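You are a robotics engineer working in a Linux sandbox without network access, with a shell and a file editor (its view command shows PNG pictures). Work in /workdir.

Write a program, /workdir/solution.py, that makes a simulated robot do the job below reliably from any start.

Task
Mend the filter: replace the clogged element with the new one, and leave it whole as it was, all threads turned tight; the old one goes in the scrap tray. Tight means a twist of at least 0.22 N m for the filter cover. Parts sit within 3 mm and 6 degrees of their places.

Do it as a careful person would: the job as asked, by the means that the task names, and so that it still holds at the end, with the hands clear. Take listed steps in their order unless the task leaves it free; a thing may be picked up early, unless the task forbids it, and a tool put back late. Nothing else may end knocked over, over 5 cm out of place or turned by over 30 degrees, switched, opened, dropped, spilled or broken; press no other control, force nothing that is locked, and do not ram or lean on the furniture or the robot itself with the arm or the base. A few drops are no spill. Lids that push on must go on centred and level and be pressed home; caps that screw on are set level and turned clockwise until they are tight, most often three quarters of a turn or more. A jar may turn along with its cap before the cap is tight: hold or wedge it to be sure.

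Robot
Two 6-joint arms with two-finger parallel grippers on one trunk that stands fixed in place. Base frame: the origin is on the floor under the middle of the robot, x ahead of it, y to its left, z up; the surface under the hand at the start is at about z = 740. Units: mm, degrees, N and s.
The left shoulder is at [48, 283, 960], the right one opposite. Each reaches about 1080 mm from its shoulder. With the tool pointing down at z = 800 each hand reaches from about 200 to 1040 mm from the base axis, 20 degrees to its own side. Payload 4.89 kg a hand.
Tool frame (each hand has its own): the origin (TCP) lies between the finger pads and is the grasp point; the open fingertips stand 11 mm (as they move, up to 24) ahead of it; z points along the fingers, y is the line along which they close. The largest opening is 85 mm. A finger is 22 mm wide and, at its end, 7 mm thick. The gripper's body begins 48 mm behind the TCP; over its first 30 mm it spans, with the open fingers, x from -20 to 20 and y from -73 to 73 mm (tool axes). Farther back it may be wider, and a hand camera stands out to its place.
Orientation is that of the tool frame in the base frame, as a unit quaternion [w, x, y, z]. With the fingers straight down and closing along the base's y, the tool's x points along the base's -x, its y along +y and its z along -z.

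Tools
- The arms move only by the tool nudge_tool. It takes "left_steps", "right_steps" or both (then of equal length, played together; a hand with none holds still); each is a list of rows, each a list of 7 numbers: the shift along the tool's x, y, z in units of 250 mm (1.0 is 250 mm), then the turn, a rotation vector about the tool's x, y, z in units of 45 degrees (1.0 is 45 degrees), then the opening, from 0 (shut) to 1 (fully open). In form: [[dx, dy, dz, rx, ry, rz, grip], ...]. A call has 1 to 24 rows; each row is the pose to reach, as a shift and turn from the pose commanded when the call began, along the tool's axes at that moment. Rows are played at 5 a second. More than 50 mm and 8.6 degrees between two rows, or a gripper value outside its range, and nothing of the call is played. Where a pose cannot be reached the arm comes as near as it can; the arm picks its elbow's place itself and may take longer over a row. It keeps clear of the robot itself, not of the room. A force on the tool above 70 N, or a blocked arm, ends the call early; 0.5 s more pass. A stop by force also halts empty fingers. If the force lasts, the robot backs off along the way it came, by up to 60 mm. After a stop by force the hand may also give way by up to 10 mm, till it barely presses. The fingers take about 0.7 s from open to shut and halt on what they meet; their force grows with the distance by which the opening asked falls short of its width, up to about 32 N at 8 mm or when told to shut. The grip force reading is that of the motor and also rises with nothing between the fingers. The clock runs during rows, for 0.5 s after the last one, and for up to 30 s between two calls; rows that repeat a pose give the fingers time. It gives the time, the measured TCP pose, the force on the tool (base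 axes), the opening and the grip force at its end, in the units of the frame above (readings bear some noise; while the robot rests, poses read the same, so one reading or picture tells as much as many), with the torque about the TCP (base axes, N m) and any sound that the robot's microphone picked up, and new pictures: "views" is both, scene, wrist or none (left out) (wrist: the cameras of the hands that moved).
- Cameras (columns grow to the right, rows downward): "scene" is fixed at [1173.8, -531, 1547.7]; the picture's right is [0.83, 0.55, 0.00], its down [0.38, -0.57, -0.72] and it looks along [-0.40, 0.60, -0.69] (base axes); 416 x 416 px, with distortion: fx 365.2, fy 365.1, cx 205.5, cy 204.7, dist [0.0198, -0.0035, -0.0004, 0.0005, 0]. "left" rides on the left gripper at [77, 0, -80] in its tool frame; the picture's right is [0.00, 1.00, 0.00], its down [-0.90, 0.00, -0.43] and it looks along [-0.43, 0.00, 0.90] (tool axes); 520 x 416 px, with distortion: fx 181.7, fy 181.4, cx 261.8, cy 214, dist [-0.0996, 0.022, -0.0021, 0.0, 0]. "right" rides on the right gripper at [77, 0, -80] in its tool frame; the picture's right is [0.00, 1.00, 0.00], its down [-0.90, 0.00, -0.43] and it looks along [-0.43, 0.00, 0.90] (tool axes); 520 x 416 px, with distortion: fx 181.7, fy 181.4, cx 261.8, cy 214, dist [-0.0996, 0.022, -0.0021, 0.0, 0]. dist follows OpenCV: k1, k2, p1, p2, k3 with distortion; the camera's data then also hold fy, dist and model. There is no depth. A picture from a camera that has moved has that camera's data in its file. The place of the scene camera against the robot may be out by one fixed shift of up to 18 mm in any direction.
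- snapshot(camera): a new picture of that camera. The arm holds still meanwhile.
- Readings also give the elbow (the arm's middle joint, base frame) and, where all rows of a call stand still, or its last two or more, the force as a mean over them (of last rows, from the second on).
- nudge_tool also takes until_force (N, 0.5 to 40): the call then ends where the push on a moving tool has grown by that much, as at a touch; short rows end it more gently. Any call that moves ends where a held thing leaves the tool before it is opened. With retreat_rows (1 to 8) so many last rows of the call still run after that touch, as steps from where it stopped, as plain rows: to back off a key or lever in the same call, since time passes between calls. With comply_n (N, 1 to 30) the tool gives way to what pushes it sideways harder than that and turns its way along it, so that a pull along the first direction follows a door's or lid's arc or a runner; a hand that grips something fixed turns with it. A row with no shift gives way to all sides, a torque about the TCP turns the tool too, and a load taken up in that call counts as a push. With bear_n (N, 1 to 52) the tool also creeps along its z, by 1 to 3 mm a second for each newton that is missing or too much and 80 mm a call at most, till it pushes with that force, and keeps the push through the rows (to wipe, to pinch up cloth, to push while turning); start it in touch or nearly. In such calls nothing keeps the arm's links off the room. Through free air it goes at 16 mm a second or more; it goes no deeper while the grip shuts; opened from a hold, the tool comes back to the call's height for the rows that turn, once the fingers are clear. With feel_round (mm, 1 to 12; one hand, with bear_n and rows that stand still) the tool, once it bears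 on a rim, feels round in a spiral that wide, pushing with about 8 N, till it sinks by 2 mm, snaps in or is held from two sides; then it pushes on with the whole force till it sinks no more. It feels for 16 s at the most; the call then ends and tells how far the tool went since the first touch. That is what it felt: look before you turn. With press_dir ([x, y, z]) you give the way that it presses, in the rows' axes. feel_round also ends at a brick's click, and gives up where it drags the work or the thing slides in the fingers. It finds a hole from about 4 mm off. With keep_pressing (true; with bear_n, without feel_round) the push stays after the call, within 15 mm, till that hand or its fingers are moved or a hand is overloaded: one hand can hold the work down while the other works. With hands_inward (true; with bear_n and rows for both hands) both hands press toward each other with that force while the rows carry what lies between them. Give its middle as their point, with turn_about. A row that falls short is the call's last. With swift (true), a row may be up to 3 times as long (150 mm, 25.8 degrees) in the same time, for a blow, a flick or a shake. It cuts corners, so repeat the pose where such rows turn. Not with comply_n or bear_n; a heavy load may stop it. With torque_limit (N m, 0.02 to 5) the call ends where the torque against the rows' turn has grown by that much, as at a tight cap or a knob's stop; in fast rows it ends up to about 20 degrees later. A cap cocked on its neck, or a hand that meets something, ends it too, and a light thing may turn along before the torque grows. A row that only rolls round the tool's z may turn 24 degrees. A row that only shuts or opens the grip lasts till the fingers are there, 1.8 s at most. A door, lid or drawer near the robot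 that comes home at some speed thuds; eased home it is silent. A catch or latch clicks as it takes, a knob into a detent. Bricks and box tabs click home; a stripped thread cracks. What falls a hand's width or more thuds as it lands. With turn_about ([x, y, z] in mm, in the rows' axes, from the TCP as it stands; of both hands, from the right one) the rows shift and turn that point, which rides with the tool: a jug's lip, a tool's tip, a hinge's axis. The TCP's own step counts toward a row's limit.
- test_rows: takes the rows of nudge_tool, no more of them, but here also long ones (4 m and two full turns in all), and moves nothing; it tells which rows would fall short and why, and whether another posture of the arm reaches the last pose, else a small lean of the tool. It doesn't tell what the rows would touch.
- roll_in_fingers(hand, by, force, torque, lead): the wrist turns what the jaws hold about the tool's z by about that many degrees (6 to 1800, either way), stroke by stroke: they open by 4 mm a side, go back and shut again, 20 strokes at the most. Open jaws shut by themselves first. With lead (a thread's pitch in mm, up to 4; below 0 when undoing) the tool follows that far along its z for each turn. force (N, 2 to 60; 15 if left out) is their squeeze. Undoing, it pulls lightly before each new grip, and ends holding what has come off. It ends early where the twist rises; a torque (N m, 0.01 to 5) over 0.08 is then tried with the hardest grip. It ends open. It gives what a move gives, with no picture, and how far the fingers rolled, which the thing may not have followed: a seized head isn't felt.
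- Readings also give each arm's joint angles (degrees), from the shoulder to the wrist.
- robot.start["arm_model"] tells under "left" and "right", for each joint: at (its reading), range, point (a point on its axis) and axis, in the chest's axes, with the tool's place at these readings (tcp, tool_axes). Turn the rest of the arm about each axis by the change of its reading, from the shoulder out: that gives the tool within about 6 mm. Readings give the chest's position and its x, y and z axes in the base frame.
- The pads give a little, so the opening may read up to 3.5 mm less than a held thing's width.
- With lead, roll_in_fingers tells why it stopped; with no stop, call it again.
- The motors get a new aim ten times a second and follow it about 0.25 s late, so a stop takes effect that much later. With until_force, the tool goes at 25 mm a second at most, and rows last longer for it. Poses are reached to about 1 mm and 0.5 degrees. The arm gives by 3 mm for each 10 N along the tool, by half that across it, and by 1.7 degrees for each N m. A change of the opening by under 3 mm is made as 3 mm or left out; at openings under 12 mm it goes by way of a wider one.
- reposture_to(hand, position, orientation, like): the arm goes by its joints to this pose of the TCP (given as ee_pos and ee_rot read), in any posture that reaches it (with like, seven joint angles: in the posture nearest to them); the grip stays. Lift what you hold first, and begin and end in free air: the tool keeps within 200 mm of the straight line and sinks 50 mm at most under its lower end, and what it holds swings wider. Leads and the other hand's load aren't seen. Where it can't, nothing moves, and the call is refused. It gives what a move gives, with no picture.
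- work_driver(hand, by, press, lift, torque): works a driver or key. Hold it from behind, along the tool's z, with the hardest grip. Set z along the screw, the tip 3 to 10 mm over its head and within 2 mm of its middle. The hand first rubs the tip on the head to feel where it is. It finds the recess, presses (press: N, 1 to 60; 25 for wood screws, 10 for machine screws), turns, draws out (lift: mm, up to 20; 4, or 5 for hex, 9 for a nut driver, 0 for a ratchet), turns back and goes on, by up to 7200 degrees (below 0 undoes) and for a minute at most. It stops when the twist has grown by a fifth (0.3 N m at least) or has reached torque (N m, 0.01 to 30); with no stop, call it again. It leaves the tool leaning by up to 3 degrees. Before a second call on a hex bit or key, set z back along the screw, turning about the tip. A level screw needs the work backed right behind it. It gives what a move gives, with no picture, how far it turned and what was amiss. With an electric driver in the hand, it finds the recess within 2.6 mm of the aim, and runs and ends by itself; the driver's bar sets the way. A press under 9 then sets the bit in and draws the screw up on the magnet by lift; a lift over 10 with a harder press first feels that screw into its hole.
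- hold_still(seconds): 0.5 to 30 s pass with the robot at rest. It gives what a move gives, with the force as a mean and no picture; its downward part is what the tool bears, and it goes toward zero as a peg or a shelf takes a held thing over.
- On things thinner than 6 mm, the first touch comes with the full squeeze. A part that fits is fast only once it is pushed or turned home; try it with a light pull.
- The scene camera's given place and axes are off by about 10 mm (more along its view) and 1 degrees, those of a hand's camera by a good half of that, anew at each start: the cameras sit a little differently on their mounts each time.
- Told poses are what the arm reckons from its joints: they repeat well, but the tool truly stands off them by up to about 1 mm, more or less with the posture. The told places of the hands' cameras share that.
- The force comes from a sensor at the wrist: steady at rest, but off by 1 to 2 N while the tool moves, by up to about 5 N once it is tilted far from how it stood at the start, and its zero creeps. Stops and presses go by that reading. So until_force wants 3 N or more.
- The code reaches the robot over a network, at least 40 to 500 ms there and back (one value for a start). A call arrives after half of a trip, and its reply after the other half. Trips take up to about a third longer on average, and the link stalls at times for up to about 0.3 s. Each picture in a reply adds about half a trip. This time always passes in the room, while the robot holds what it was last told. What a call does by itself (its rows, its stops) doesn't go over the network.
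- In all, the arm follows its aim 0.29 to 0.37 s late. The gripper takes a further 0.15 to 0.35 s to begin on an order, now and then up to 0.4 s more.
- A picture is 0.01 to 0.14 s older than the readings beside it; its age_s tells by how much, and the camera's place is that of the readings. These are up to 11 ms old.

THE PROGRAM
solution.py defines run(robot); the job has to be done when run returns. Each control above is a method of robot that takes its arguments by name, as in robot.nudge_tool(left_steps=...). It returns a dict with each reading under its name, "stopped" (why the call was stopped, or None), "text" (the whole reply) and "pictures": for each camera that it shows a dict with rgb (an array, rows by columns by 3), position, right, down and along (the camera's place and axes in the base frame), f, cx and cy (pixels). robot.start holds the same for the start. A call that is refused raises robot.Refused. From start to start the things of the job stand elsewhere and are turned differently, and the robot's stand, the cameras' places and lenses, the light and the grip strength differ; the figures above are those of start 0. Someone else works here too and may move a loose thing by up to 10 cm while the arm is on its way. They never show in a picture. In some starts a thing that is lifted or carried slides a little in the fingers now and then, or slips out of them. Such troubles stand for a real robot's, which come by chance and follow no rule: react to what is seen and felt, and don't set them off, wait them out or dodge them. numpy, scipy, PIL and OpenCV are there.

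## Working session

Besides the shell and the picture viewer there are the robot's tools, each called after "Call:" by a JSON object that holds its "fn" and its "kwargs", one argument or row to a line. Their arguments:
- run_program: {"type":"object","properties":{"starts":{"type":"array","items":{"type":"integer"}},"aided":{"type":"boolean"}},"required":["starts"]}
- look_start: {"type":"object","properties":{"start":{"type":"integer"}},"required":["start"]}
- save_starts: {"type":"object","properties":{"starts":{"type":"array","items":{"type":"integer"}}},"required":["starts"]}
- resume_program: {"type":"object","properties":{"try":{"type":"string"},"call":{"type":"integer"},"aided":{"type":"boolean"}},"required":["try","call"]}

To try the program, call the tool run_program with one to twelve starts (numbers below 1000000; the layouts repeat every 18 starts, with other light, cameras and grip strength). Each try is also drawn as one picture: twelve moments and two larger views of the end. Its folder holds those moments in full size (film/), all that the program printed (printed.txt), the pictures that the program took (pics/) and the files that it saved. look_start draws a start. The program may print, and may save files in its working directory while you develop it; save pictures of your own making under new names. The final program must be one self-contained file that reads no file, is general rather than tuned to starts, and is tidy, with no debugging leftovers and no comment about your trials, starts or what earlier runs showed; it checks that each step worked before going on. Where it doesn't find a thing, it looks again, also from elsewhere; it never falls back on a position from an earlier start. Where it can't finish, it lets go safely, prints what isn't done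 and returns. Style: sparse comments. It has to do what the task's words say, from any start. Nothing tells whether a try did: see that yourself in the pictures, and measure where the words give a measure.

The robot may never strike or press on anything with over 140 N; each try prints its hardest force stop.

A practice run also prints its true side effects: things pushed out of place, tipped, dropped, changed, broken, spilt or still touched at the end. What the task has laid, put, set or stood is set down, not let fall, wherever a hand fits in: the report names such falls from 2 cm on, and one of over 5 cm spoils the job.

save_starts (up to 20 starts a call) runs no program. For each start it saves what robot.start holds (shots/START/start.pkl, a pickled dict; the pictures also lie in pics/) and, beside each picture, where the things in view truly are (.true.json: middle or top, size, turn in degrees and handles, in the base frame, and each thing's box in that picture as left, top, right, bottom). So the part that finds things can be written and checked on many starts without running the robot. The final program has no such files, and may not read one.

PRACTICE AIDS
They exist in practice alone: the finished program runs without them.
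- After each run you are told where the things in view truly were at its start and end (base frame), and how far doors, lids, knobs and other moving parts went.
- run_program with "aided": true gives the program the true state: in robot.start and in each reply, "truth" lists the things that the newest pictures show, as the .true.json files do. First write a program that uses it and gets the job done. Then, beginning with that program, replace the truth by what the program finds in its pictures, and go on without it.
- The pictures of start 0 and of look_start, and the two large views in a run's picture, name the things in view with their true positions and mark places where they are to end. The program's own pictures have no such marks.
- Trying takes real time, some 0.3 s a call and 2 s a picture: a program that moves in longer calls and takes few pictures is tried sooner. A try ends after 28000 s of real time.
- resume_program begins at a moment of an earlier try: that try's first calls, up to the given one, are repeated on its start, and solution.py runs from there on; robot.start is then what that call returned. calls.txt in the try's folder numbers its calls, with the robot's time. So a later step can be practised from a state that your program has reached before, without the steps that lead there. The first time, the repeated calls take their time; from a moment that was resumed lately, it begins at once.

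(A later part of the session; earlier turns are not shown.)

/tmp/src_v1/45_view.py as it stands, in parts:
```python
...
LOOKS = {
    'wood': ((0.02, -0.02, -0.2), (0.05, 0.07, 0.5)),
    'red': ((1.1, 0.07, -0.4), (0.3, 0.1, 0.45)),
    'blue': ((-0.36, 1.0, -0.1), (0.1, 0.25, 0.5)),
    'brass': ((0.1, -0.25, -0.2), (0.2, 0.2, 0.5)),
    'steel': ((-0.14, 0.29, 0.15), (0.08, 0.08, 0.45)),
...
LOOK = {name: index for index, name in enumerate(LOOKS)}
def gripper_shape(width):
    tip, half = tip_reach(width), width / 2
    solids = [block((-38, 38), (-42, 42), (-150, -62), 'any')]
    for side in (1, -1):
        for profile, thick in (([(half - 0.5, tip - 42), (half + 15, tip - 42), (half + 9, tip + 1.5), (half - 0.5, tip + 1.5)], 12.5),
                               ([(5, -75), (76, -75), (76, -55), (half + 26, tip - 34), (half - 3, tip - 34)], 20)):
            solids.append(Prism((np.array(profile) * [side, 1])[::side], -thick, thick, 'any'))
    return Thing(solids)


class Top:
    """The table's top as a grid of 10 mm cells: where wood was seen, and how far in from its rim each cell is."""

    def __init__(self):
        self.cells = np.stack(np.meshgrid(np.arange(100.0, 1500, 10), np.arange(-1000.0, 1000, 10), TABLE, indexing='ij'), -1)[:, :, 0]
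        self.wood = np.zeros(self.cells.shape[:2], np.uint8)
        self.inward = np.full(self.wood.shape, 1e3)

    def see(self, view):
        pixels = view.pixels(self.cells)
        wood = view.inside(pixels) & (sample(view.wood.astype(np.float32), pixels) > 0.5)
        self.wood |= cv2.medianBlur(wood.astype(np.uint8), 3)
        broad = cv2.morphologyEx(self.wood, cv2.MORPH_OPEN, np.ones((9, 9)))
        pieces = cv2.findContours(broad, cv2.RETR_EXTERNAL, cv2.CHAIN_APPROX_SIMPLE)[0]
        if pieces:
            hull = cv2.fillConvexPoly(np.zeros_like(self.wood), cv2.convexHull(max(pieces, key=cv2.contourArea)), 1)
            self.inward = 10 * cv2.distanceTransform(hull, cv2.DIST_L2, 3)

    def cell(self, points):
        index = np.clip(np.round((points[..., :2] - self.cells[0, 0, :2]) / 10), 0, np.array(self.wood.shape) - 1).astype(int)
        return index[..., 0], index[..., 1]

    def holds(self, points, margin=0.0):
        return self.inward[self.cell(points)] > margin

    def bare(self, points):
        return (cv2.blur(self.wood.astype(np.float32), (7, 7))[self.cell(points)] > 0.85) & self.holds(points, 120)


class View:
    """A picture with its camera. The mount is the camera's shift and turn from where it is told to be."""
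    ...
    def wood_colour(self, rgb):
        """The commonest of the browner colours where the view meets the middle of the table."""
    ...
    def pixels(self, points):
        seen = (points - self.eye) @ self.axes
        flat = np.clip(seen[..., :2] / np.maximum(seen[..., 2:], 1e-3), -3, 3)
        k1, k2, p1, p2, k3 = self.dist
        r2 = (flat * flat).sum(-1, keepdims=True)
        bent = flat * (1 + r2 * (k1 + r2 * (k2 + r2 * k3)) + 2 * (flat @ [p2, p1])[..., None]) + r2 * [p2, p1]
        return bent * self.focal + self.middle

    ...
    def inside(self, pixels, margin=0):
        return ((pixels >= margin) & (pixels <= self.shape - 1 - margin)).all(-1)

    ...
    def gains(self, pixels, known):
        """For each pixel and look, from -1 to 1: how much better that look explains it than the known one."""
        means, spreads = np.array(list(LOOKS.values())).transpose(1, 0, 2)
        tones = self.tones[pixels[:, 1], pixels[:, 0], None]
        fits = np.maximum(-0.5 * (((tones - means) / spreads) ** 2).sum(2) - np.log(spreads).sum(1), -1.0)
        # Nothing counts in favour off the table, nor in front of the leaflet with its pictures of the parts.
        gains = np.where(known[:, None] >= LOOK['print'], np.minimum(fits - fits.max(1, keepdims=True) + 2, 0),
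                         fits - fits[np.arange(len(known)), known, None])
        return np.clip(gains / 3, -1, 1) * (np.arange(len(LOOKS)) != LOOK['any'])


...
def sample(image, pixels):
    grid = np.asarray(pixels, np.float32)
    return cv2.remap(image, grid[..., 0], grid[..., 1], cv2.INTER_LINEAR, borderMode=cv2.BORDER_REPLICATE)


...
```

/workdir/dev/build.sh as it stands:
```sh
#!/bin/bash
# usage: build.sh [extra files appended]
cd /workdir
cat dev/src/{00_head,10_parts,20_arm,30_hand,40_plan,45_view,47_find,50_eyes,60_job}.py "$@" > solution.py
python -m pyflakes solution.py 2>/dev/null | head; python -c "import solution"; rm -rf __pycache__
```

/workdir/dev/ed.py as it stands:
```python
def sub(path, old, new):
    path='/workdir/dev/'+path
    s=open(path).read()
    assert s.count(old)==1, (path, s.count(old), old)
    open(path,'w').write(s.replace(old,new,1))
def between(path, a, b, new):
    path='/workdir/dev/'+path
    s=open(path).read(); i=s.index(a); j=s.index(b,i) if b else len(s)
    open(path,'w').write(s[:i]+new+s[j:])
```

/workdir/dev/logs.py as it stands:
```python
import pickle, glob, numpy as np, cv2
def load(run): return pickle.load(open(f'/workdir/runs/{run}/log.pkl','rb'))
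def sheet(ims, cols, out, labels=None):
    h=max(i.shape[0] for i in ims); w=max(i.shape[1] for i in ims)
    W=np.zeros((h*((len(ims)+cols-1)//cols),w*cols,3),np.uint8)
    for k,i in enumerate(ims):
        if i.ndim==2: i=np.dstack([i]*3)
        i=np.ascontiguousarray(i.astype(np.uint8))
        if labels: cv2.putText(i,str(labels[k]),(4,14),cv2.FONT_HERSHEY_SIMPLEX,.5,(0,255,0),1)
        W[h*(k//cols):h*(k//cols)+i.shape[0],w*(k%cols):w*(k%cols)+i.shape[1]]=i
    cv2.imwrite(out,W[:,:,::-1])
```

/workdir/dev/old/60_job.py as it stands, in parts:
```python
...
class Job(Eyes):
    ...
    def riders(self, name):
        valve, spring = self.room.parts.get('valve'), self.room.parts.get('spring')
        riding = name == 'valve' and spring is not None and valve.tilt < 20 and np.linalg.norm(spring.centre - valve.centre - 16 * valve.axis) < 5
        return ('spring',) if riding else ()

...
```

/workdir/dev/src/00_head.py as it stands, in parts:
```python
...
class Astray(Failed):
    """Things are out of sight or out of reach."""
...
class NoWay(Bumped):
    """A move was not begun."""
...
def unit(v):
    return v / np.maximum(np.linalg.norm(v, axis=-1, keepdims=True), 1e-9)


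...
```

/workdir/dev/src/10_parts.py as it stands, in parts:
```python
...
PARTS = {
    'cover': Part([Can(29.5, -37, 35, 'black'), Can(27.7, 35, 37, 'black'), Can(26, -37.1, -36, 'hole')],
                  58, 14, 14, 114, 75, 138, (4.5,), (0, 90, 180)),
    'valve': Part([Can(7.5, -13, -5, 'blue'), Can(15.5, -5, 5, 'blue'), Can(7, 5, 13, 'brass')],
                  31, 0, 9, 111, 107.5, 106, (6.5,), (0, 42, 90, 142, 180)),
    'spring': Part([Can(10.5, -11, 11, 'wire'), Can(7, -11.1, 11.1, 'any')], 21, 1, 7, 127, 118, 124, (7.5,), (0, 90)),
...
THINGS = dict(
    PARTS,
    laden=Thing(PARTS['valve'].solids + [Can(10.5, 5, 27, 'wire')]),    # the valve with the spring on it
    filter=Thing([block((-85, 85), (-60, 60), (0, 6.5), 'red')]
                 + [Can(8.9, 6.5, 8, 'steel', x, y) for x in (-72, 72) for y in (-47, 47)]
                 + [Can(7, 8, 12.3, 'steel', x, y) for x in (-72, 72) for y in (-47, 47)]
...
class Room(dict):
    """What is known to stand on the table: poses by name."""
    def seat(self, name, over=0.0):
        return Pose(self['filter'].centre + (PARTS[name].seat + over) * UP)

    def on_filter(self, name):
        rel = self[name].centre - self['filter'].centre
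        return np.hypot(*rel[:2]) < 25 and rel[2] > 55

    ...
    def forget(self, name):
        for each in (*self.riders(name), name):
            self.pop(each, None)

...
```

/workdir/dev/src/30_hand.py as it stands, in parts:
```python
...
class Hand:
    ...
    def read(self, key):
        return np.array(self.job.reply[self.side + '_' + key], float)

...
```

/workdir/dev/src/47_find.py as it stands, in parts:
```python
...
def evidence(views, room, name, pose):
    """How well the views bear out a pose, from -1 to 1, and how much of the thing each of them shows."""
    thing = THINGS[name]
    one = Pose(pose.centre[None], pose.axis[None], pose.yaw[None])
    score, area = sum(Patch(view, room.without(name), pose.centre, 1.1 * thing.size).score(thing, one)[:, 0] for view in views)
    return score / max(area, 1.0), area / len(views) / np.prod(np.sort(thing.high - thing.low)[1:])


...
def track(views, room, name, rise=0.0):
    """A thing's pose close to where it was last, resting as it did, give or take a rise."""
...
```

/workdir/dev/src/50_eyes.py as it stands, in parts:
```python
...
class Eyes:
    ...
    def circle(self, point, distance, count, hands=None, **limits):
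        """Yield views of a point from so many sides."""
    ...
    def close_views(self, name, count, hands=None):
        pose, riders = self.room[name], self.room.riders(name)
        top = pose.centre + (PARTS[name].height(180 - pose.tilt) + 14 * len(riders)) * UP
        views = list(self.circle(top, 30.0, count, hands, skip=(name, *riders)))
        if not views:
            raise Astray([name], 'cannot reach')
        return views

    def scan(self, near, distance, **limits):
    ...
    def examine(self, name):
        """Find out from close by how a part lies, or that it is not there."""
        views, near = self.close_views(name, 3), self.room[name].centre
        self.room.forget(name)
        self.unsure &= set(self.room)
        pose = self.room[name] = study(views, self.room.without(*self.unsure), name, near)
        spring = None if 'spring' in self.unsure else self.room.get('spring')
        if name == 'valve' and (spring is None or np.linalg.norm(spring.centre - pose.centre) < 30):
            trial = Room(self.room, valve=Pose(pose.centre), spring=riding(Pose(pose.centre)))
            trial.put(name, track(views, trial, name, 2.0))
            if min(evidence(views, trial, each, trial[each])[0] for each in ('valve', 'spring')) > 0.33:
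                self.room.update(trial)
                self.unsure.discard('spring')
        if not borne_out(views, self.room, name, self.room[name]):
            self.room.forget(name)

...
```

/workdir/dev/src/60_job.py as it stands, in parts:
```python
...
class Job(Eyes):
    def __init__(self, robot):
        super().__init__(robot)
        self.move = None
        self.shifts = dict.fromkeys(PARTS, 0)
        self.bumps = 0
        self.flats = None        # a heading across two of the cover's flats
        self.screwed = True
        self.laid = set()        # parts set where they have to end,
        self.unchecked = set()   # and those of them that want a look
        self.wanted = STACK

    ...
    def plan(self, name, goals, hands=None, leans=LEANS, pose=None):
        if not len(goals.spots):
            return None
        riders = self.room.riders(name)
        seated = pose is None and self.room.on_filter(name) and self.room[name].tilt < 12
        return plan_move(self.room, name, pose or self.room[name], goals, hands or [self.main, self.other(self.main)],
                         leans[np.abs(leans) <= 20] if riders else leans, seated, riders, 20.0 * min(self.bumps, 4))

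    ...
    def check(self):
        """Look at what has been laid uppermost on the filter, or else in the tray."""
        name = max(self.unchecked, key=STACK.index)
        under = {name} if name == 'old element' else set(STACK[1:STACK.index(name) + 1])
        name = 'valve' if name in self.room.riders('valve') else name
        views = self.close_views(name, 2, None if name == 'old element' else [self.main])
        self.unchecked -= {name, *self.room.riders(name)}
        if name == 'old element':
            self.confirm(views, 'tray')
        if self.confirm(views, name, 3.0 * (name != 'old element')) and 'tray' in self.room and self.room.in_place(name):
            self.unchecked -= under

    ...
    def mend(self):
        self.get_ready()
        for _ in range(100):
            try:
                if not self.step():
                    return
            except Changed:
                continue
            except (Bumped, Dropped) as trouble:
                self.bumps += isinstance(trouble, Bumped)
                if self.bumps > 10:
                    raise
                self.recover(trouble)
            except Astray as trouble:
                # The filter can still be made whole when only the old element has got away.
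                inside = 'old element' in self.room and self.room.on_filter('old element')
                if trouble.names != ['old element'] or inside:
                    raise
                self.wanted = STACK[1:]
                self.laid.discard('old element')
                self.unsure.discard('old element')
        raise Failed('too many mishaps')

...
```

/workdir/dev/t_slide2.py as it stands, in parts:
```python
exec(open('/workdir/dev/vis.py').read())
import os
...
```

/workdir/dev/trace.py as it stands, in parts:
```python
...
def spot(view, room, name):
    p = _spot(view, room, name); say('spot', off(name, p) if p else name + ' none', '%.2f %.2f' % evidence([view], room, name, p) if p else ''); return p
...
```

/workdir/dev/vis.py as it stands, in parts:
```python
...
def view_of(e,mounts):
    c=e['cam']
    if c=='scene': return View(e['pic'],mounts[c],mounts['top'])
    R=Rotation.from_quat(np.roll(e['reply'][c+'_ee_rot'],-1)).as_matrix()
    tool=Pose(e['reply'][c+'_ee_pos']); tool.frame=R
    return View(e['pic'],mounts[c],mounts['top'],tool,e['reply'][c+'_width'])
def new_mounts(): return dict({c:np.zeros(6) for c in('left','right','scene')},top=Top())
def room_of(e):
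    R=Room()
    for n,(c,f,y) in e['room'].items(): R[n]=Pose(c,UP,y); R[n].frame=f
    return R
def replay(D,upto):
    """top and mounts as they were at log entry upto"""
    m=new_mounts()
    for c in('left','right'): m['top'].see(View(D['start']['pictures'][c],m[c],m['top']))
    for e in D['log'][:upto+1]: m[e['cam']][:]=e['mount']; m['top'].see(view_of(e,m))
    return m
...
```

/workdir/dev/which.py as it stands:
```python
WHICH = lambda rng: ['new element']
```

```bash
cd /workdir && cat dev/vis.py; sed -n '/ 449 install/,$p' runs/023_start1/trace.txt | grep -v 'grip_cover\|turn_cover' | cut -c1-150 | sed -n '1,8p;55,110p'
```

```text
import sys; sys.path.insert(0,'/workdir/dev')
from logs import *
np.set_printoptions(precision=2, suppress=True, linewidth=170)
src=''.join(open(f'/workdir/dev/src/{f}.py').read() for f in '00_head 10_parts 20_arm 30_hand 40_plan 45_view 47_find 50_eyes 60_job'.split())
exec(compile(src,'src','exec'))
TR={'cover': 'filter cover', 'valve': 'bypass valve', 'spring': 'hold-down spring', 'old element': 'clogged element', 'new element': 'new element'}
RUNS=['012_start0','013_start1','016_start2','012_start3','013_start4','016_start5','013_start6','012_start7','016_start8','013_start9','013_start10','016_start11','013_start13','016_start14','013_start15','016_start16','013_start17']
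def start_room(D):
    T={}
    for e in D['log'][:9][::-1]: T.update(e['truth'])
    T.update({t['name']:t for t in D['start']['truth']})
    r=Room(); r['filter']=Pose(at(T['filter cover']['centre'],TABLE),UP,90.)
    t=T['scrap tray']; r['tray']=Pose(at(t.get('centre',t.get('top')),TABLE),UP,t['yaw'])
    t=T['leaflet']; r['leaflet']=Pose(at(np.array(t['centre'])-96.5*direction(t['yaw']+90.),TABLE),UP,t['yaw'])
    r['new element']=Pose(T['new element']['centre']); r['cover']=r.seat('cover',-THREAD)
    return r
def view_of(e,mounts):
    c=e['cam']
    if c=='scene': return View(e['pic'],mounts[c],mounts['top'])
    R=Rotation.from_quat(np.roll(e['reply'][c+'_ee_rot'],-1)).as_matrix()
    tool=Pose(e['reply'][c+'_ee_pos']); tool.frame=R
    return View(e['pic'],mounts[c],mounts['top'],tool,e['reply'][c+'_width'])
def new_mounts(): return dict({c:np.zeros(6) for c in('left','right','scene')},top=Top())
def room_of(e):
    R=Room()
    for n,(c,f,y) in e['room'].items(): R[n]=Pose(c,UP,y); R[n].frame=f
    return R
def replay(D,upto):
    """top and mounts as they were at log entry upto"""
    m=new_mounts()
    for c in('left','right'): m['top'].see(View(D['start']['pictures'][c],m[c],m['top']))
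    for e in D['log'][:upto+1]: m[e['cam']][:]=e['mount']; m['top'].see(view_of(e,m))
    return m
def crop(v,centre,size,poses=(),px=240):
    u=v.pixels(np.array(centre,float)); k=size*v.focal[0]/np.linalg.norm(centre-v.eye); sc=px/2/k
    im=cv2.warpAffine(v.picture['rgb'],np.array([[1/sc,0,u[0]-k],[0,1/sc,u[1]-k]]),(px,px),flags=cv2.INTER_CUBIC|cv2.WARP_INVERSE_MAP)
    for n,p in poses:
        for so in THINGS[n].sharp:
            for q in (v.pixels(p.world(so.edges(p.local(v.eye))[0]))-u+k)*sc:
                if np.abs(q).max()<1e4: cv2.circle(im,(int(q[0]),int(q[1])),0,(255,0,255) if so.look in('hole','brass') else (0,255,0),-1)
    return im
  449 install new element
  449   bring_near new element
  449     take new element right pick [916.2 -71.5 769.1  90.1  35. ] place [655.1 151.7 803.4 -54.8 -55. ] tilt 0.0 cost 335
  454       look #43 right [916.8 -72.1 817.1  90.1  35.1]
  454         confirm new element: new element: None true [917.0, -48.0, 760.0] t90 q 0.00 0.00
  454       !! Changed  [916.8 -72.1 817.1  90.1  35.1]
  456 look #44 right [916.8 -72.1 817.1  90.1  35.1]
  456 search ['new element']
  528 look #62 right [915.9 -72.2 818.3  90.   34.9]
  528 search ['new element']
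  528   spot new element none 
  532   look #63 right [857.8 -86.2 962.1  13.8  15.1]
  532   spot new element: [916.1 -46.4 759.5] t90 h89 off [-0.9  1.6 -0.5] true t90 0.79 1.01
  532   examine new element
  538     look #64 right [ 914.3  -54.7  807.6 -104.5  -14.7]
  544     look #65 right [910.  -51.6 808.2  45.4  15.1]
  549     look #66 right [906.3 -36.1 831.9 135.2 -14.9]
  549     new element: [916.7 -48.1 759.5] t90 h-90 off [-0.3 -0.1 -0.5] true t90
  549 install new element
  549   bring_near new element
  549     take new element right pick [916.5 -71.4 769.1  89.6  35. ] place [655.1 151.7 803.4 -54.8 -55. ] tilt 0.0 cost 332
  555       look #67 right [917.3 -71.9 818.1  89.7  35.2]
  555         confirm new element: new element: None true [917.0, -48.0, 760.0] t90 q 0.00 0.00
  555       !! Changed  [917.3 -71.9 818.1  89.7  35.2]
  556 look #68 right [917.3 -71.9 818.1  89.7  35.2]
  556 search ['new element']
  556   spot new element none 
  560   look #69 right [858.9 -85.5 962.3  13.8  15.2]
  560   spot new element: [917.  -47.1 759.5] t90 h89 off [-0.   0.9 -0.5] true t90 0.81 1.02
  560   examine new element
  566     look #70 right [ 914.9  -55.1  807.5 -104.8  -14.8]
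  571     look #71 right [903.1 -43.9 832.1 -14.7  15.2]
  575     look #72 right [915.1 -54.6 808.1  75.1  15.1]
  575     new element: [916.3 -48.2 759.5] t90 h-90 off [-0.7 -0.2 -0.5] true t90
  575 install new element
  575   bring_near new element
  575     take new element right pick [916.3 -68.5 769.6  90.1  30. ] place [ 659.4 -112.9  800.4  -13.9  -60. ] tilt 0.0 cost 353
  578       look #73 right [916.5 -68.4 818.2  90.2  29.7]
  578         confirm new element: new element: [915.9 -46.7 759.5] t90 h-90 off [-1.1  1.3 -0.5] true t90 q 0.34 0.83
  586         look #74 right [916.4 -66.8 769.3  90.1  30.1]
  586         note_grip new element: held [-12.5   0.8  18.5] pitch 59.9 w 38.4 true [-11.6   0.4  17.5] t90
  586     set_down  right pick [916.3 -68.5 769.6  90.1  30. ] place [ 659.4 -112.9  800.4  -13.9  -60. ] tilt 0.0 cost 353
  600 examine new element
  605   look #75 right [ 649.5 -109.1  850.9 -104.2    0.1]
  610   look #76 right [ 649.1 -109.6  849.8   16.4    0. ]
  615   look #77 right [ 649.2 -109.4  850.1  136.     0.1]
  615   new element: [ 650.6 -111.   780.1] t0 off [0.6 0.  0.1] true t0
  615 install new element
  615   take new element left pick [ 650.6 -111.   820.8  -47.2    0. ] place [769.6   9.6 846.8 -20.6   0. ] tilt 0.0 cost 19
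  626     look #78 left [ 650.1 -111.   856.6  -47.2    0.1]
  626       confirm new element: new element: [ 649.4 -111.4  780.1] t0 off [-0.6 -0.4  0.1] true t0 q 0.79 0.81
  636       look #79 left [ 649.  -111.6  821.1  -47.2    0.1]
  636       note_grip new element: held [-0.   0.3 41. ] pitch -0.1 w 39.2 true [-0.2  1.1 41.1] t0
  640   insert  left pick [ 650.6 -111.   820.8  -47.2    0. ] place [769.6   9.6 846.8 -20.6   0. ] tilt 0.0 cost 19
  641       look #80 left [769.7   9.5 907.  -20.9  -0.1]
  641       check_grip : held [-0.   0.3 41. ] pitch -0.1 w 39.2 true [-1.1  0.9 41. ] t0
  655       sink : True at [768.4   9.1 900.8 -20.9  -0. ] f [-0.1  0.1 -0.8]
  670       sink : True at [769.8   9.5 857.4 -20.9  -0.2] f [-0.4 -0.7 -0.6]
  676 check 
  681   look #81 left [ 770.1    9.4  876.5 -140.4    0.3]
  686   look #82 left [769.8   9.2 876.1 -20.9   0.3]
  686     confirm new element: new element: [770.1   9.  805.9] t0 off [ 0.1 -1.  -0.1] true t0 q 0.61 0.16
  686 install valve
  686   take valve left pick [889.2  99.5 773.1   2.5   0. ] place [769.9   9.3 871.1   9.4   0. ] tilt 0.0 cost 26
```

```bash
cd /workdir && cat dev/logs.py; cat > /tmp/a.py <<'EOF'
exec(open('/workdir/dev/vis.py').read())
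D=load('023_start1')
ims=[D['log'][i]['pic']['rgb'] for i in (43,73)]
cv2.imwrite('/tmp/a.png',np.hstack(ims)[...,::-1])
m=replay(D,43); e=D['log'][43]; v=view_of(e,m); R=room_of(e)
print(v.wood_colour(np.asarray(e['pic']['rgb'],np.float32)))
print(evidence([v],R,'new element',R['new element']))
p=track([v],R,'new element'); print(p.centre,p.tilt,evidence([v],R,'new element',p))
EOF
python /tmp/a.py
```

```text
import pickle, glob, numpy as np, cv2
def load(run): return pickle.load(open(f'/workdir/runs/{run}/log.pkl','rb'))
def sheet(ims, cols, out, labels=None):
    h=max(i.shape[0] for i in ims); w=max(i.shape[1] for i in ims)
    W=np.zeros((h*((len(ims)+cols-1)//cols),w*cols,3),np.uint8)
    for k,i in enumerate(ims):
        if i.ndim==2: i=np.dstack([i]*3)
        i=np.ascontiguousarray(i.astype(np.uint8))
        if labels: cv2.putText(i,str(labels[k]),(4,14),cv2.FONT_HERSHEY_SIMPLEX,.5,(0,255,0),1)
        W[h*(k//cols):h*(k//cols)+i.shape[0],w*(k%cols):w*(k%cols)+i.shape[1]]=i
    cv2.imwrite(out,W[:,:,::-1])
[99.33 85.56 68.42]
(np.float64(0.10254312050753724), np.float64(0.826531423661758))
[915.98 -47.09 759.5 ] 89.99999919916212 (np.float64(0.1531886620130753), np.float64(0.8232876394292699))
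```

View /tmp/a.png

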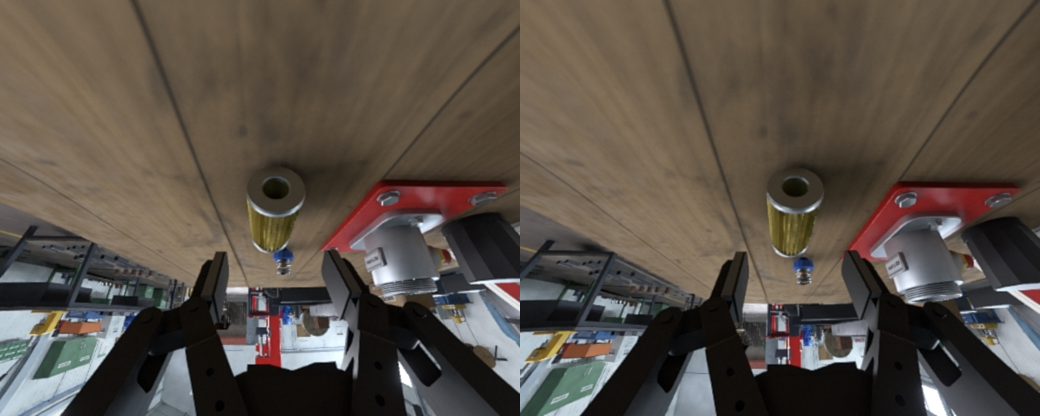

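```bash
cd /workdir && cat dev/ed.py && cd dev && python - <<'EOF'
from ed import *
sub('src/45_view.py', """        return np.clip(gains / 3, -1, 1) * (np.arange(len(LOOKS)) != LOOK['any'])
""", """        # Bare steel may mirror anything, so little counts against it.
        worst = np.where(np.arange(len(LOOKS)) == LOOK['steel'], -0.3, -1.0)
        return np.clip(gains / 3, worst, 1) * (np.arange(len(LOOKS)) != LOOK['any'])
""")
sub('src/60_job.py', """        self.bumps = 0
""", """        self.bumps = self.changes = 0
""")
sub('src/60_job.py', "20.0 * min(self.bumps, 4))", "20.0 * min(self.bumps + self.changes // 2, 4))")
sub('src/60_job.py', """            except Changed:
                continue
""", """            except Changed:
                self.changes += 1
""")
EOF
cd .. && python /tmp/a.py; ls dev
```

```text
def sub(path, old, new):
    path='/workdir/dev/'+path
    s=open(path).read()
    assert s.count(old)==1, (path, s.count(old), old)
    open(path,'w').write(s.replace(old,new,1))
def between(path, a, b, new):
    path='/workdir/dev/'+path
    s=open(path).read(); i=s.index(a); j=s.index(b,i) if b else len(s)
    open(path,'w').write(s[:i]+new+s[j:])
[99.33 85.56 68.42]
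(np.float64(0.37084633963580255), np.float64(0.826531423661758))
[915.98 -47.09 759.5 ] 89.99999919916212 (np.float64(0.39950151619164875), np.float64(0.8232876394292699))
after.sh
aided.py
aided_run.py
build.sh
drop_run.py
e1.py
e2.py
e3.py
e4.py
e5.py
e6.py
e7.py
ed.py
lib0.py
logs.py
mont.py
mounts.pkl
offline.py
old
rect.py
src
stress.py
t_acc.py
t_acc2.py
t_arm.py
t_cal.py
t_coil.py
t_dims.py
t_fp.py
t_looks.py
t_lost.py
t_plan.py
t_plan2.py
t_show.py
t_slide.py
t_slide2.py
t_survey.py
t_top.py
t_track.py
t_track2.py
t_v.py
t_zoom.py
trace.py
vis.py
which.py
```

```bash
cd /workdir && cat dev/t_fp.py dev/t_lost.py | head -80
```

```text
exec(open('/workdir/dev/vis.py').read())
D=load('019_start10')
m=replay(D,11)
vs=[view_of(D['log'][i],m) for i in (8,9,10,11)]
R=room_of(D['log'][12]); R=R.without('tray')
p=R['new element']
print(p.centre,p.tilt)
for v in vs: print(evidence([v],R,'new element',p))
print(evidence(vs[1:],R,'new element',p))
sheet([v.picture['rgb'] for v in vs]+[], 'pics/t.png') if 0 else None
im=np.vstack([np.hstack([v.picture['rgb'] for v in vs[:2]]),np.hstack([v.picture['rgb'] for v in vs[2:]])])
cv2.imwrite('/workdir/pics/t.png',im[...,::-1])
from vis import *
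import time
ims=[];lab=[]
for s in (2,5,8,11,14,16):
    r=f'016_start{s}'; D=load(r); room=start_room(D); mounts=new_mounts()
    for e in D['log'][:7]: mounts['top'].see(view_of(e,mounts))
    for c in ('left','right'): mounts['top'].see(View(D['start']['pictures'][c],mounts[c],mounts['top']))
    calibrate(D,room,mounts); del room['cover'],room['new element']
    T={}
    for e in D['log']:
        if e['tag'].startswith(('scan','near','end')): T.update(e['truth'])
    scans=[view_of(e,mounts) for e in D['log'] if e['tag']=='scan']
    for n in ('cover','old element','new element','valve','spring'):
        t0=time.time(); p=None
        for k in (1,2,0,3,5,6,4,7):
            if k<len(scans): p=spot([scans[k]],room,n)
            if p is not None: break
        t=T.get(TR[n],dict(centre=[0,0,0],tilt=0)); c=np.array(t['centre'])
        if p is None: print(r,n,'NONE',c); continue
        line=f'{r} {n:12s} scan{k} {(p.centre-c).round()} tilt {p.tilt:.0f}/{t["tilt"]} q {evidence([scans[k]],room,n,p)[0]:.2f} {time.time()-t0:.1f}s'
        near=[view_of(e,mounts) for e in D['log'] if e['tag']=='near:'+n]
        if near and np.linalg.norm(p.centre-c)<40:
            t0=time.time(); p=study(near,room,n,p.centre); q=evidence(near,room,n,p)
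            line+=f' | {(p.centre-c).round(1)} tilt {p.tilt:.0f} head {heading(p.axis):.0f} q {q[0]:.2f} s {q[1]:.2f} {time.time()-t0:.1f}s'
            v=near[0]; u=v.pixels(p.centre); k=PARTS[n].size*1.4*v.focal[0]/np.linalg.norm(p.centre-v.eye); sc=100/k
            im=cv2.warpAffine(v.picture['rgb'],np.array([[1/sc,0,u[0]-k],[0,1/sc,u[1]-k]]),(200,200),flags=cv2.INTER_CUBIC|cv2.WARP_INVERSE_MAP)
            for so in PARTS[n].solids:
                for q in (v.pixels(p.world(so.edges(p.local(v.eye))[0]))-u+k)*sc: cv2.circle(im,(int(q[0]),int(q[1])),0,(255,0,255) if so.look in('hole','brass') else (0,255,0),-1)
            ims.append(im); lab.append(s)
        room[n]=p; print(line)
sheet(ims,7,'/workdir/pics/m.png',lab)
```

```bash
cd /workdir && cat > dev/t_ghost.py <<'EOF'
exec(open('/workdir/dev/vis.py').read())
import sys
for run in sys.argv[1:]:
    D=load(run); m=new_mounts()
    for c in('left','right'): m['top'].see(View(D['start']['pictures'][c],m[c],m['top']))
    n=0; worst=-1
    for i,e in enumerate(D['log']):
        m[e['cam']][:]=e['mount']; v=view_of(e,m); m['top'].see(v)
        R=room_of(e)
        if not {'new element','old element','tray','cover','valve','spring'}<=set(R) or e['load'] or i%2: continue
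        for name in ('new element','old element'):
            THINGS['ghost']=THINGS[name]; G=Room(R); G['ghost']=G.pop(name)
            empty=not any(R.on_filter(k) for k in PARTS)
            p=spot(v,G,name); n+=1
            if p is not None and np.linalg.norm(p.centre-R[name].centre)>15: print(run,i,name,p.centre,round(float(p.tilt)),np.round(evidence([v],G,name,p),2),e['tag'][-30:])
            if empty:
                q=evidence([v],G,name,R.seat(name))
                if q[1]>0.06: worst=max(worst,q[0])
    print(run,n,'worst empty',round(worst,2))
EOF
python dev/t_ghost.py 023_start0 023_start3 022_start12 > /tmp/g1 & python dev/t_ghost.py 023_start5 022_start21 022_start22 > /tmp/g2; wait; cat /tmp/g1 /tmp/g2
```

```text
023_start0 32 worst empty -1
023_start3 34 new element [1156.54  175.65  759.5 ] 90 [0.33 0.32]  element/take new element left
023_start3 34 old element [1156.54  175.65  759.5 ] 90 [0.33 0.32]  element/take new element left
023_start3 42 new element [ 571.21 -396.38  759.5 ] 90 [0.48 0.28] check
023_start3 42 old element [ 571.21 -396.38  759.5 ] 90 [0.48 0.28] check
023_start3 44 new element [1235.02  178.73  759.5 ] 90 [0.34 0.31] install cover/take cover left
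023_start3 44 old element [1235.02  178.73  759.5 ] 90 [0.34 0.31] install cover/take cover left
023_start3 48 new element [ 560.68 -414.32  759.5 ] 90 [0.44 0.4 ] check
023_start3 48 old element [ 560.68 -414.32  759.5 ] 90 [0.44 0.4 ] check
023_start3 26 worst empty -1
022_start12 26 new element [ 477.68 -266.43  759.5 ] 90 [0.57 0.26]  element']/examine new element
022_start12 26 old element [ 477.68 -266.43  759.5 ] 90 [0.57 0.26]  element']/examine new element
022_start12 34 new element [ 465.53 -356.06  759.5 ] 90 [0.47 0.36] check
022_start12 34 old element [ 465.53 -356.06  759.5 ] 90 [0.47 0.36] check
022_start12 32 worst empty -1
023_start5 32 new element [ 896.89 -557.31  759.5 ] 90 [0.61 0.34] check
023_start5 32 old element [ 896.89 -557.31  759.5 ] 90 [0.61 0.34] check
023_start5 36 new element [ 896.73 -554.72  759.5 ] 90 [0.62 0.35] check
023_start5 36 old element [ 896.73 -554.72  759.5 ] 90 [0.62 0.35] check
023_start5 18 worst empty -1
022_start21 28 worst empty -1
022_start22 22 new element [ 633.19 -575.22  759.5 ] 90 [0.67 0.36] check
022_start22 22 old element [ 633.19 -575.22  759.5 ] 90 [0.67 0.36] check
022_start22 30 new element [ 876.23 -550.21  759.5 ] 90 [0.55 0.36] check
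022_start22 30 old element [ 876.23 -550.21  759.5 ] 90 [0.55 0.36] check
022_start22 38 new element [ 856.73 -546.81  759.5 ] 90 [0.37 0.33] check
022_start22 38 old element [ 856.73 -546.81  759.5 ] 90 [0.37 0.33] check
022_start22 40 new element [ 931.3  -569.53  759.5 ] 90 [0.54 0.26] check
022_start22 40 old element [ 931.3  -569.53  759.5 ] 90 [0.54 0.26] check
022_start22 44 new element [ 856.99 -548.81  759.5 ] 90 [0.37 0.32] check
022_start22 44 old element [ 856.99 -548.81  759.5 ] 90 [0.37 0.32] check
022_start22 50 new element [ 850.69 -549.19  759.5 ] 90 [0.41 0.29] check
022_start22 50 old element [ 850.69 -549.19  759.5 ] 90 [0.41 0.29] check
022_start22 28 worst empty -1
```

```bash
cd /workdir && cat > /tmp/a.py <<'EOF'
exec(open('/workdir/dev/vis.py').read())
ims=[]
for run,i,c in [('023_start3',34,[1156.5,175.6,759.5]),('023_start3',42,[571.2,-396.4,759.5]),('022_start12',26,[477.7,-266.4,759.5]),('023_start5',32,[896.9,-557.3,759.5]),('022_start22',22,[633.2,-575.2,759.5]),('022_start22',38,[856.7,-546.8,759.5])]:
    D=load(run); m=replay(D,i); e=D['log'][i]; v=view_of(e,m); c=np.array(c)
    im=e['pic']['rgb'].copy(); u=v.pixels(c); cv2.circle(im,(int(u[0]),int(u[1])),14,(255,0,255),1); ims.append(im)
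    print(run,i,np.linalg.norm(c-v.eye).round(),v.eye, m['top'].inward[m['top'].cell(c)])
sheet(ims,3,'/tmp/a.png')
EOF
python /tmp/a.py
```

```text
023_start3 34 508.0 [700.29 315.81 934.38] 171.90001
023_start3 42 666.0 [924.32 121.73 985.08] 124.15
022_start12 26 590.0 [789.96 197.37 948.63] 152.8
023_start5 32 697.0 [746.87  82.88 990.26] 128.644
022_start22 22 509.0 [ 785.83 -120.46  928.7 ] 173.866
022_start22 38 703.0 [833.25 114.96 994.57] 150.623
```

View /tmp/a.png

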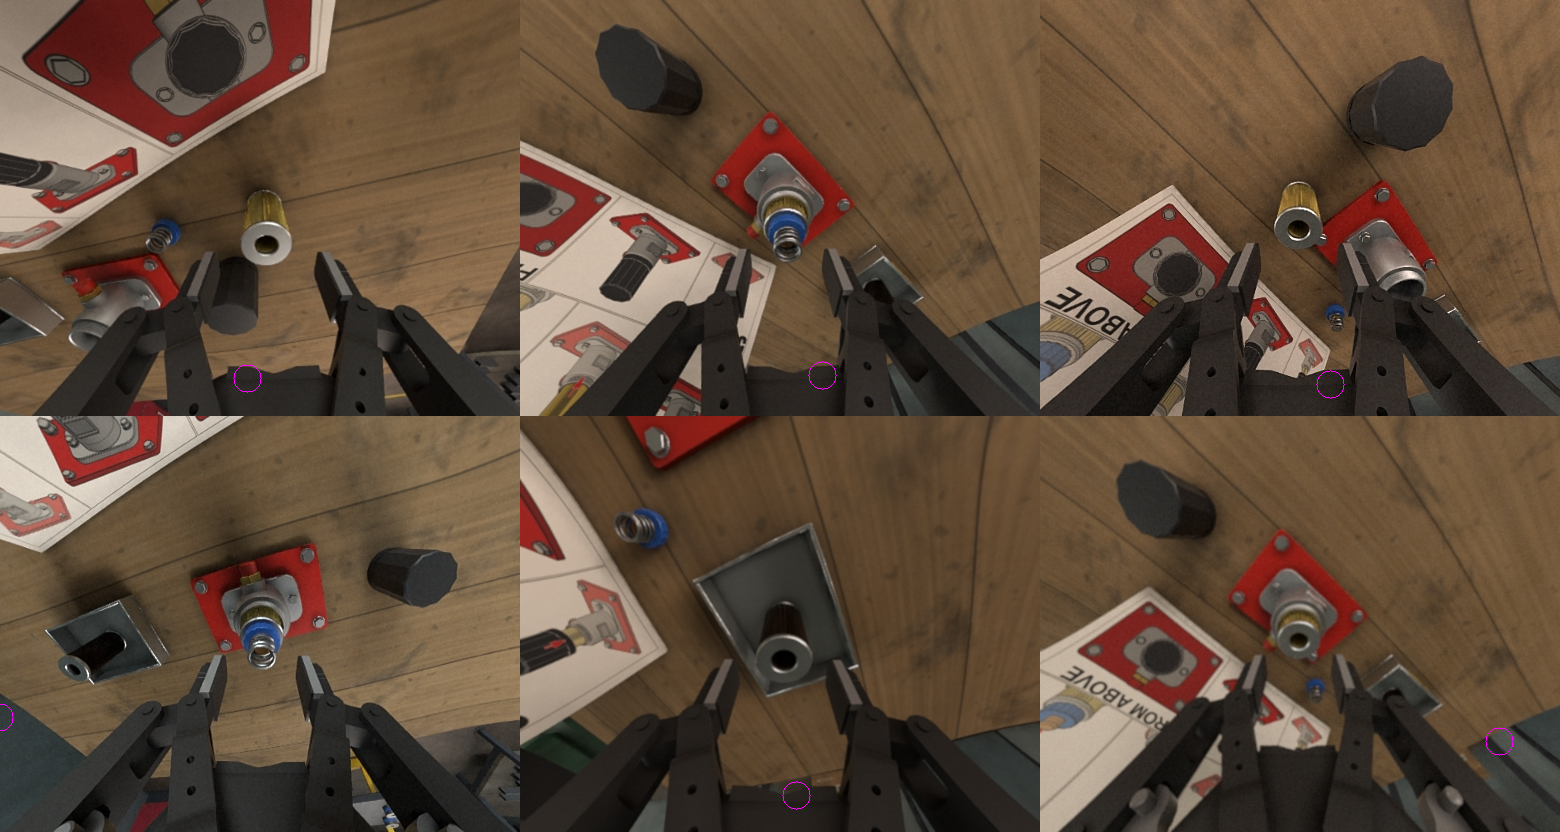

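```bash
cd /workdir && cat > /tmp/a.py <<'EOF'
exec(open('/workdir/dev/vis.py').read())
ims=[]
for run,i,c in [('023_start5',32,[896.9,-557.3,759.5]),('022_start22',38,[856.7,-546.8,759.5]),('023_start3',42,[571.2,-396.4,759.5]),('023_start1',80,[571.2,-396.4,759.5])]:
    D=load(run); m=replay(D,i); t=m['top']
    im=np.dstack([t.wood*255,(t.inward>0)*120,(t.inward>55)*120]).astype(np.uint8); im[t.cell(np.array(c))]=255
    ims.append(cv2.resize(im,None,fx=2,fy=2,interpolation=cv2.INTER_NEAREST))
sheet(ims,2,'/tmp/a.png')
EOF
python /tmp/a.py
```

```text
(no output)
```

View /tmp/a.png

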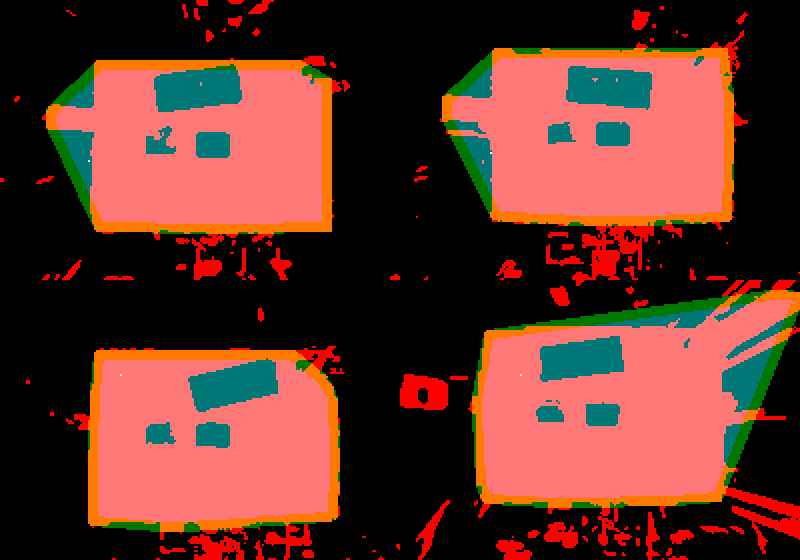

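```bash
cd /workdir/dev && python - <<'EOF'
from ed import *
between('src/45_view.py', "    def see(self, view):", "    def cell(self", '''    def see(self, view):
        pixels, steep = view.pixels(self.cells), unit(view.eye - self.cells)[..., 2] > 0.4
        wood = view.inside(pixels) & steep & (sample(view.wood.astype(np.float32), pixels) > 0.5)
        self.wood |= cv2.medianBlur(wood.astype(np.uint8), 3)
        whole = cv2.drawContours(np.zeros_like(self.wood), contours(self.wood), -1, 1, cv2.FILLED)
        pieces = contours(cv2.morphologyEx(whole, cv2.MORPH_OPEN, np.ones((19, 19))))
        if pieces:
            hull = cv2.fillConvexPoly(np.zeros_like(self.wood), cv2.convexHull(max(pieces, key=cv2.contourArea)), 1)
            self.inward = 10 * cv2.distanceTransform(hull, cv2.DIST_L2, 3)

''')
sub('src/45_view.py', "class Top:", '''def contours(mask):
    return cv2.findContours(mask, cv2.RETR_EXTERNAL, cv2.CHAIN_APPROX_SIMPLE)[0]


class Top:''')
sub('src/45_view.py', "(-150, -62), 'any')", "(-150, -57), 'any')")
EOF
cat > /tmp/a.py <<'EOF'
exec(open('/workdir/dev/vis.py').read())
ims=[]
runs=['023_start%d'%i for i in range(6)]+['022_start%d'%i for i in (12,13,16,17,18,21,22,25)]+['019_start%d'%i for i in (6,7,8,9,10,11)]
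for run in runs:
    D=load(run)
    for i in (-1,len(D['log'])-1):
        m=replay(D,i); t=m['top']
        ims.append(np.dstack([t.wood*255,(t.inward>0)*120,(t.inward>55)*120]).astype(np.uint8))
sheet(ims,8,'/tmp/a.png')
EOF
python /tmp/a.py
```

```text
(no output)
```

View /tmp/a.png

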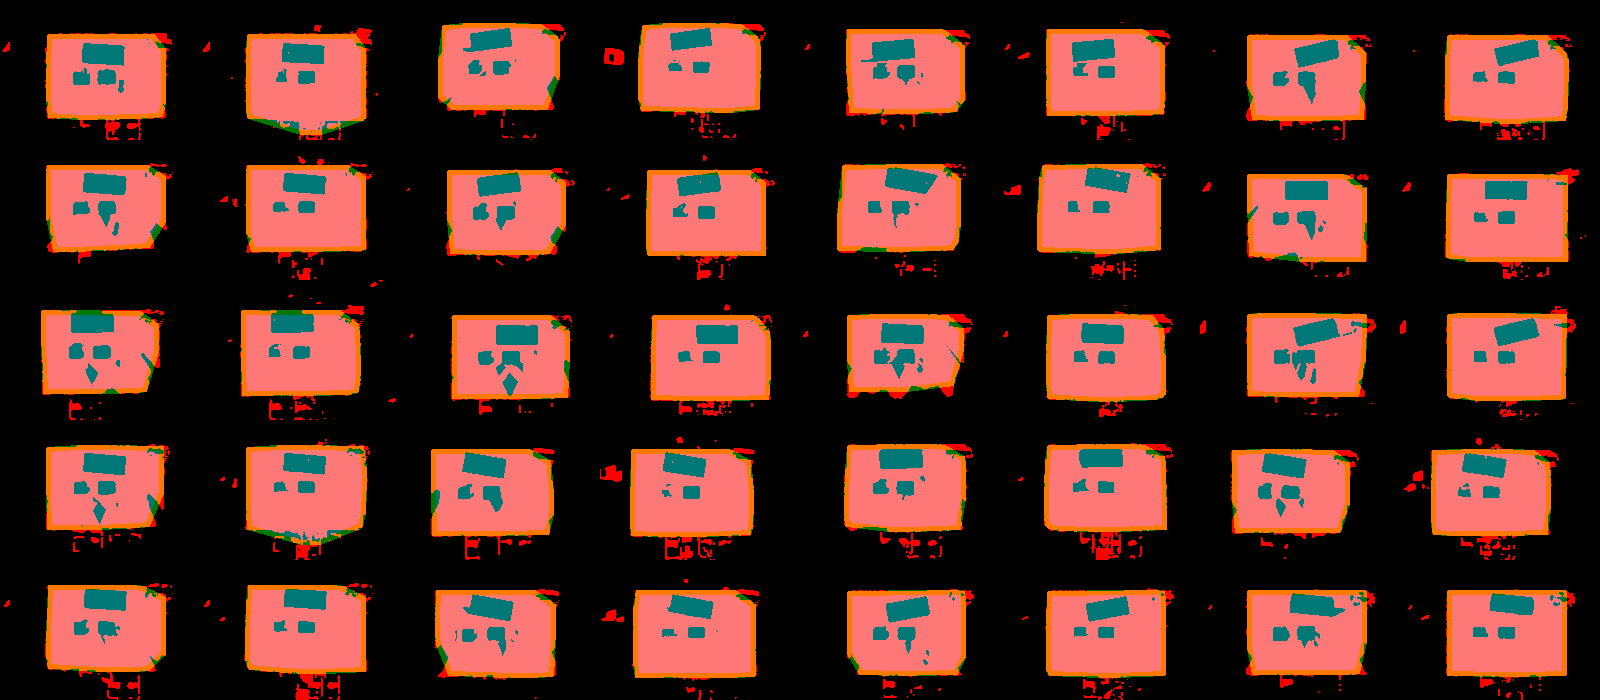

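```bash
cd /workdir/dev && python - <<'EOF'
from ed import *
sub('src/45_view.py', '''        whole = cv2.drawContours(np.zeros_like(self.wood), contours(self.wood), -1, 1, cv2.FILLED)
        pieces = contours(cv2.morphologyEx(whole, cv2.MORPH_OPEN, np.ones((19, 19))))
''', '''        pieces = contours(cv2.drawContours(np.zeros_like(self.wood), contours(self.wood, 5), -1, 1, cv2.FILLED), 19)
''')
sub('src/45_view.py', '''def contours(mask):
    return cv2.findContours(mask, cv2.RETR_EXTERNAL, cv2.CHAIN_APPROX_SIMPLE)[0]
''', '''def contours(mask, breadth):
    broad = cv2.morphologyEx(mask, cv2.MORPH_OPEN, np.ones((breadth, breadth)))
    return cv2.findContours(broad, cv2.RETR_EXTERNAL, cv2.CHAIN_APPROX_SIMPLE)[0]
''')
sub('src/50_eyes.py', '''        views, near = self.close_views(name, 3), self.room[name].centre
        self.room.forget(name)
        self.unsure &= set(self.room)
        pose =''', '''        views, near = self.close_views(name, 3), self.room[name].centre
        self.room.forget(name)
        self.unsure &= set(self.room)
        if not views:
            return
        pose =''')
sub('src/50_eyes.py', '''        views = list(self.circle(top, 30.0, count, hands, skip=(name, *riders)))
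        if not views:
            raise Astray([name], 'cannot reach')
        return views
''', '''        return list(self.circle(top, 30.0, count, hands, skip=(name, *riders)))
''')
sub('src/60_job.py', '''        self.unchecked -= {name, *self.room.riders(name)}
''', '''        if not views:
            raise NoWay(f'no view of the {name}')
        self.unchecked -= {name, *self.room.riders(name)}
''')
EOF
cd ..; python /tmp/a.py; python dev/t_ghost.py 023_start0 023_start3 022_start12 > /tmp/g1 & python dev/t_ghost.py 023_start5 022_start21 022_start22 > /tmp/g2; wait; cat /tmp/g1 /tmp/g2; python -c "
import cv2; im=cv2.imread('/tmp/a.png'); cv2.imwrite('/tmp/a.png',cv2.resize(im,None,fx=.5,fy=.5,interpolation=cv2.INTER_AREA))"
```

```text
023_start0 32 worst empty -1
023_start3 26 worst empty -1
022_start12 32 worst empty -1
023_start5 18 worst empty -1
022_start21 28 worst empty -1
022_start22 28 worst empty -1
```

View /tmp/a.png

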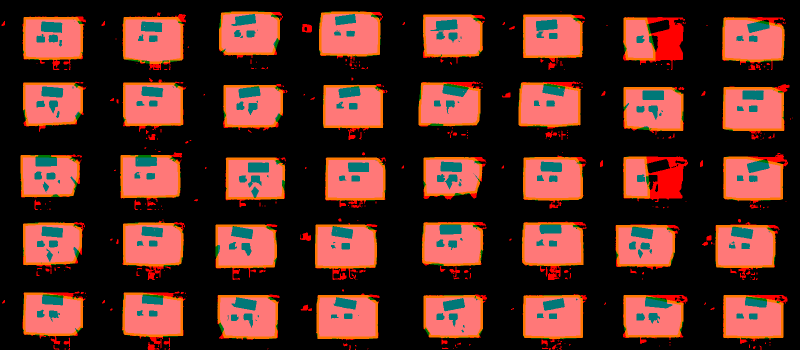

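```bash
cd /workdir/dev && python - <<'EOF'
from ed import *
sub('src/45_view.py', '''        if pieces:
            hull = cv2.fillConvexPoly(np.zeros_like(self.wood), cv2.convexHull(max(pieces, key=cv2.contourArea)), 1)
''', '''        pieces = [piece for piece in pieces if cv2.contourArea(piece) > 0.25 * max(map(cv2.contourArea, pieces))]
        if pieces:
            hull = cv2.fillConvexPoly(np.zeros_like(self.wood), cv2.convexHull(np.vstack(pieces)), 1)
''')
EOF
cd ..; python /tmp/a.py; python -c "
import cv2; im=cv2.imread('/tmp/a.png'); cv2.imwrite('/tmp/a.png',cv2.resize(im,None,fx=.5,fy=.5,interpolation=cv2.INTER_AREA))"
echo "WHICH = lambda rng: ['cover']" > dev/which.py && dev/build.sh dev/trace.py dev/stress.py dev/which.py
```

```text
(no output)
```

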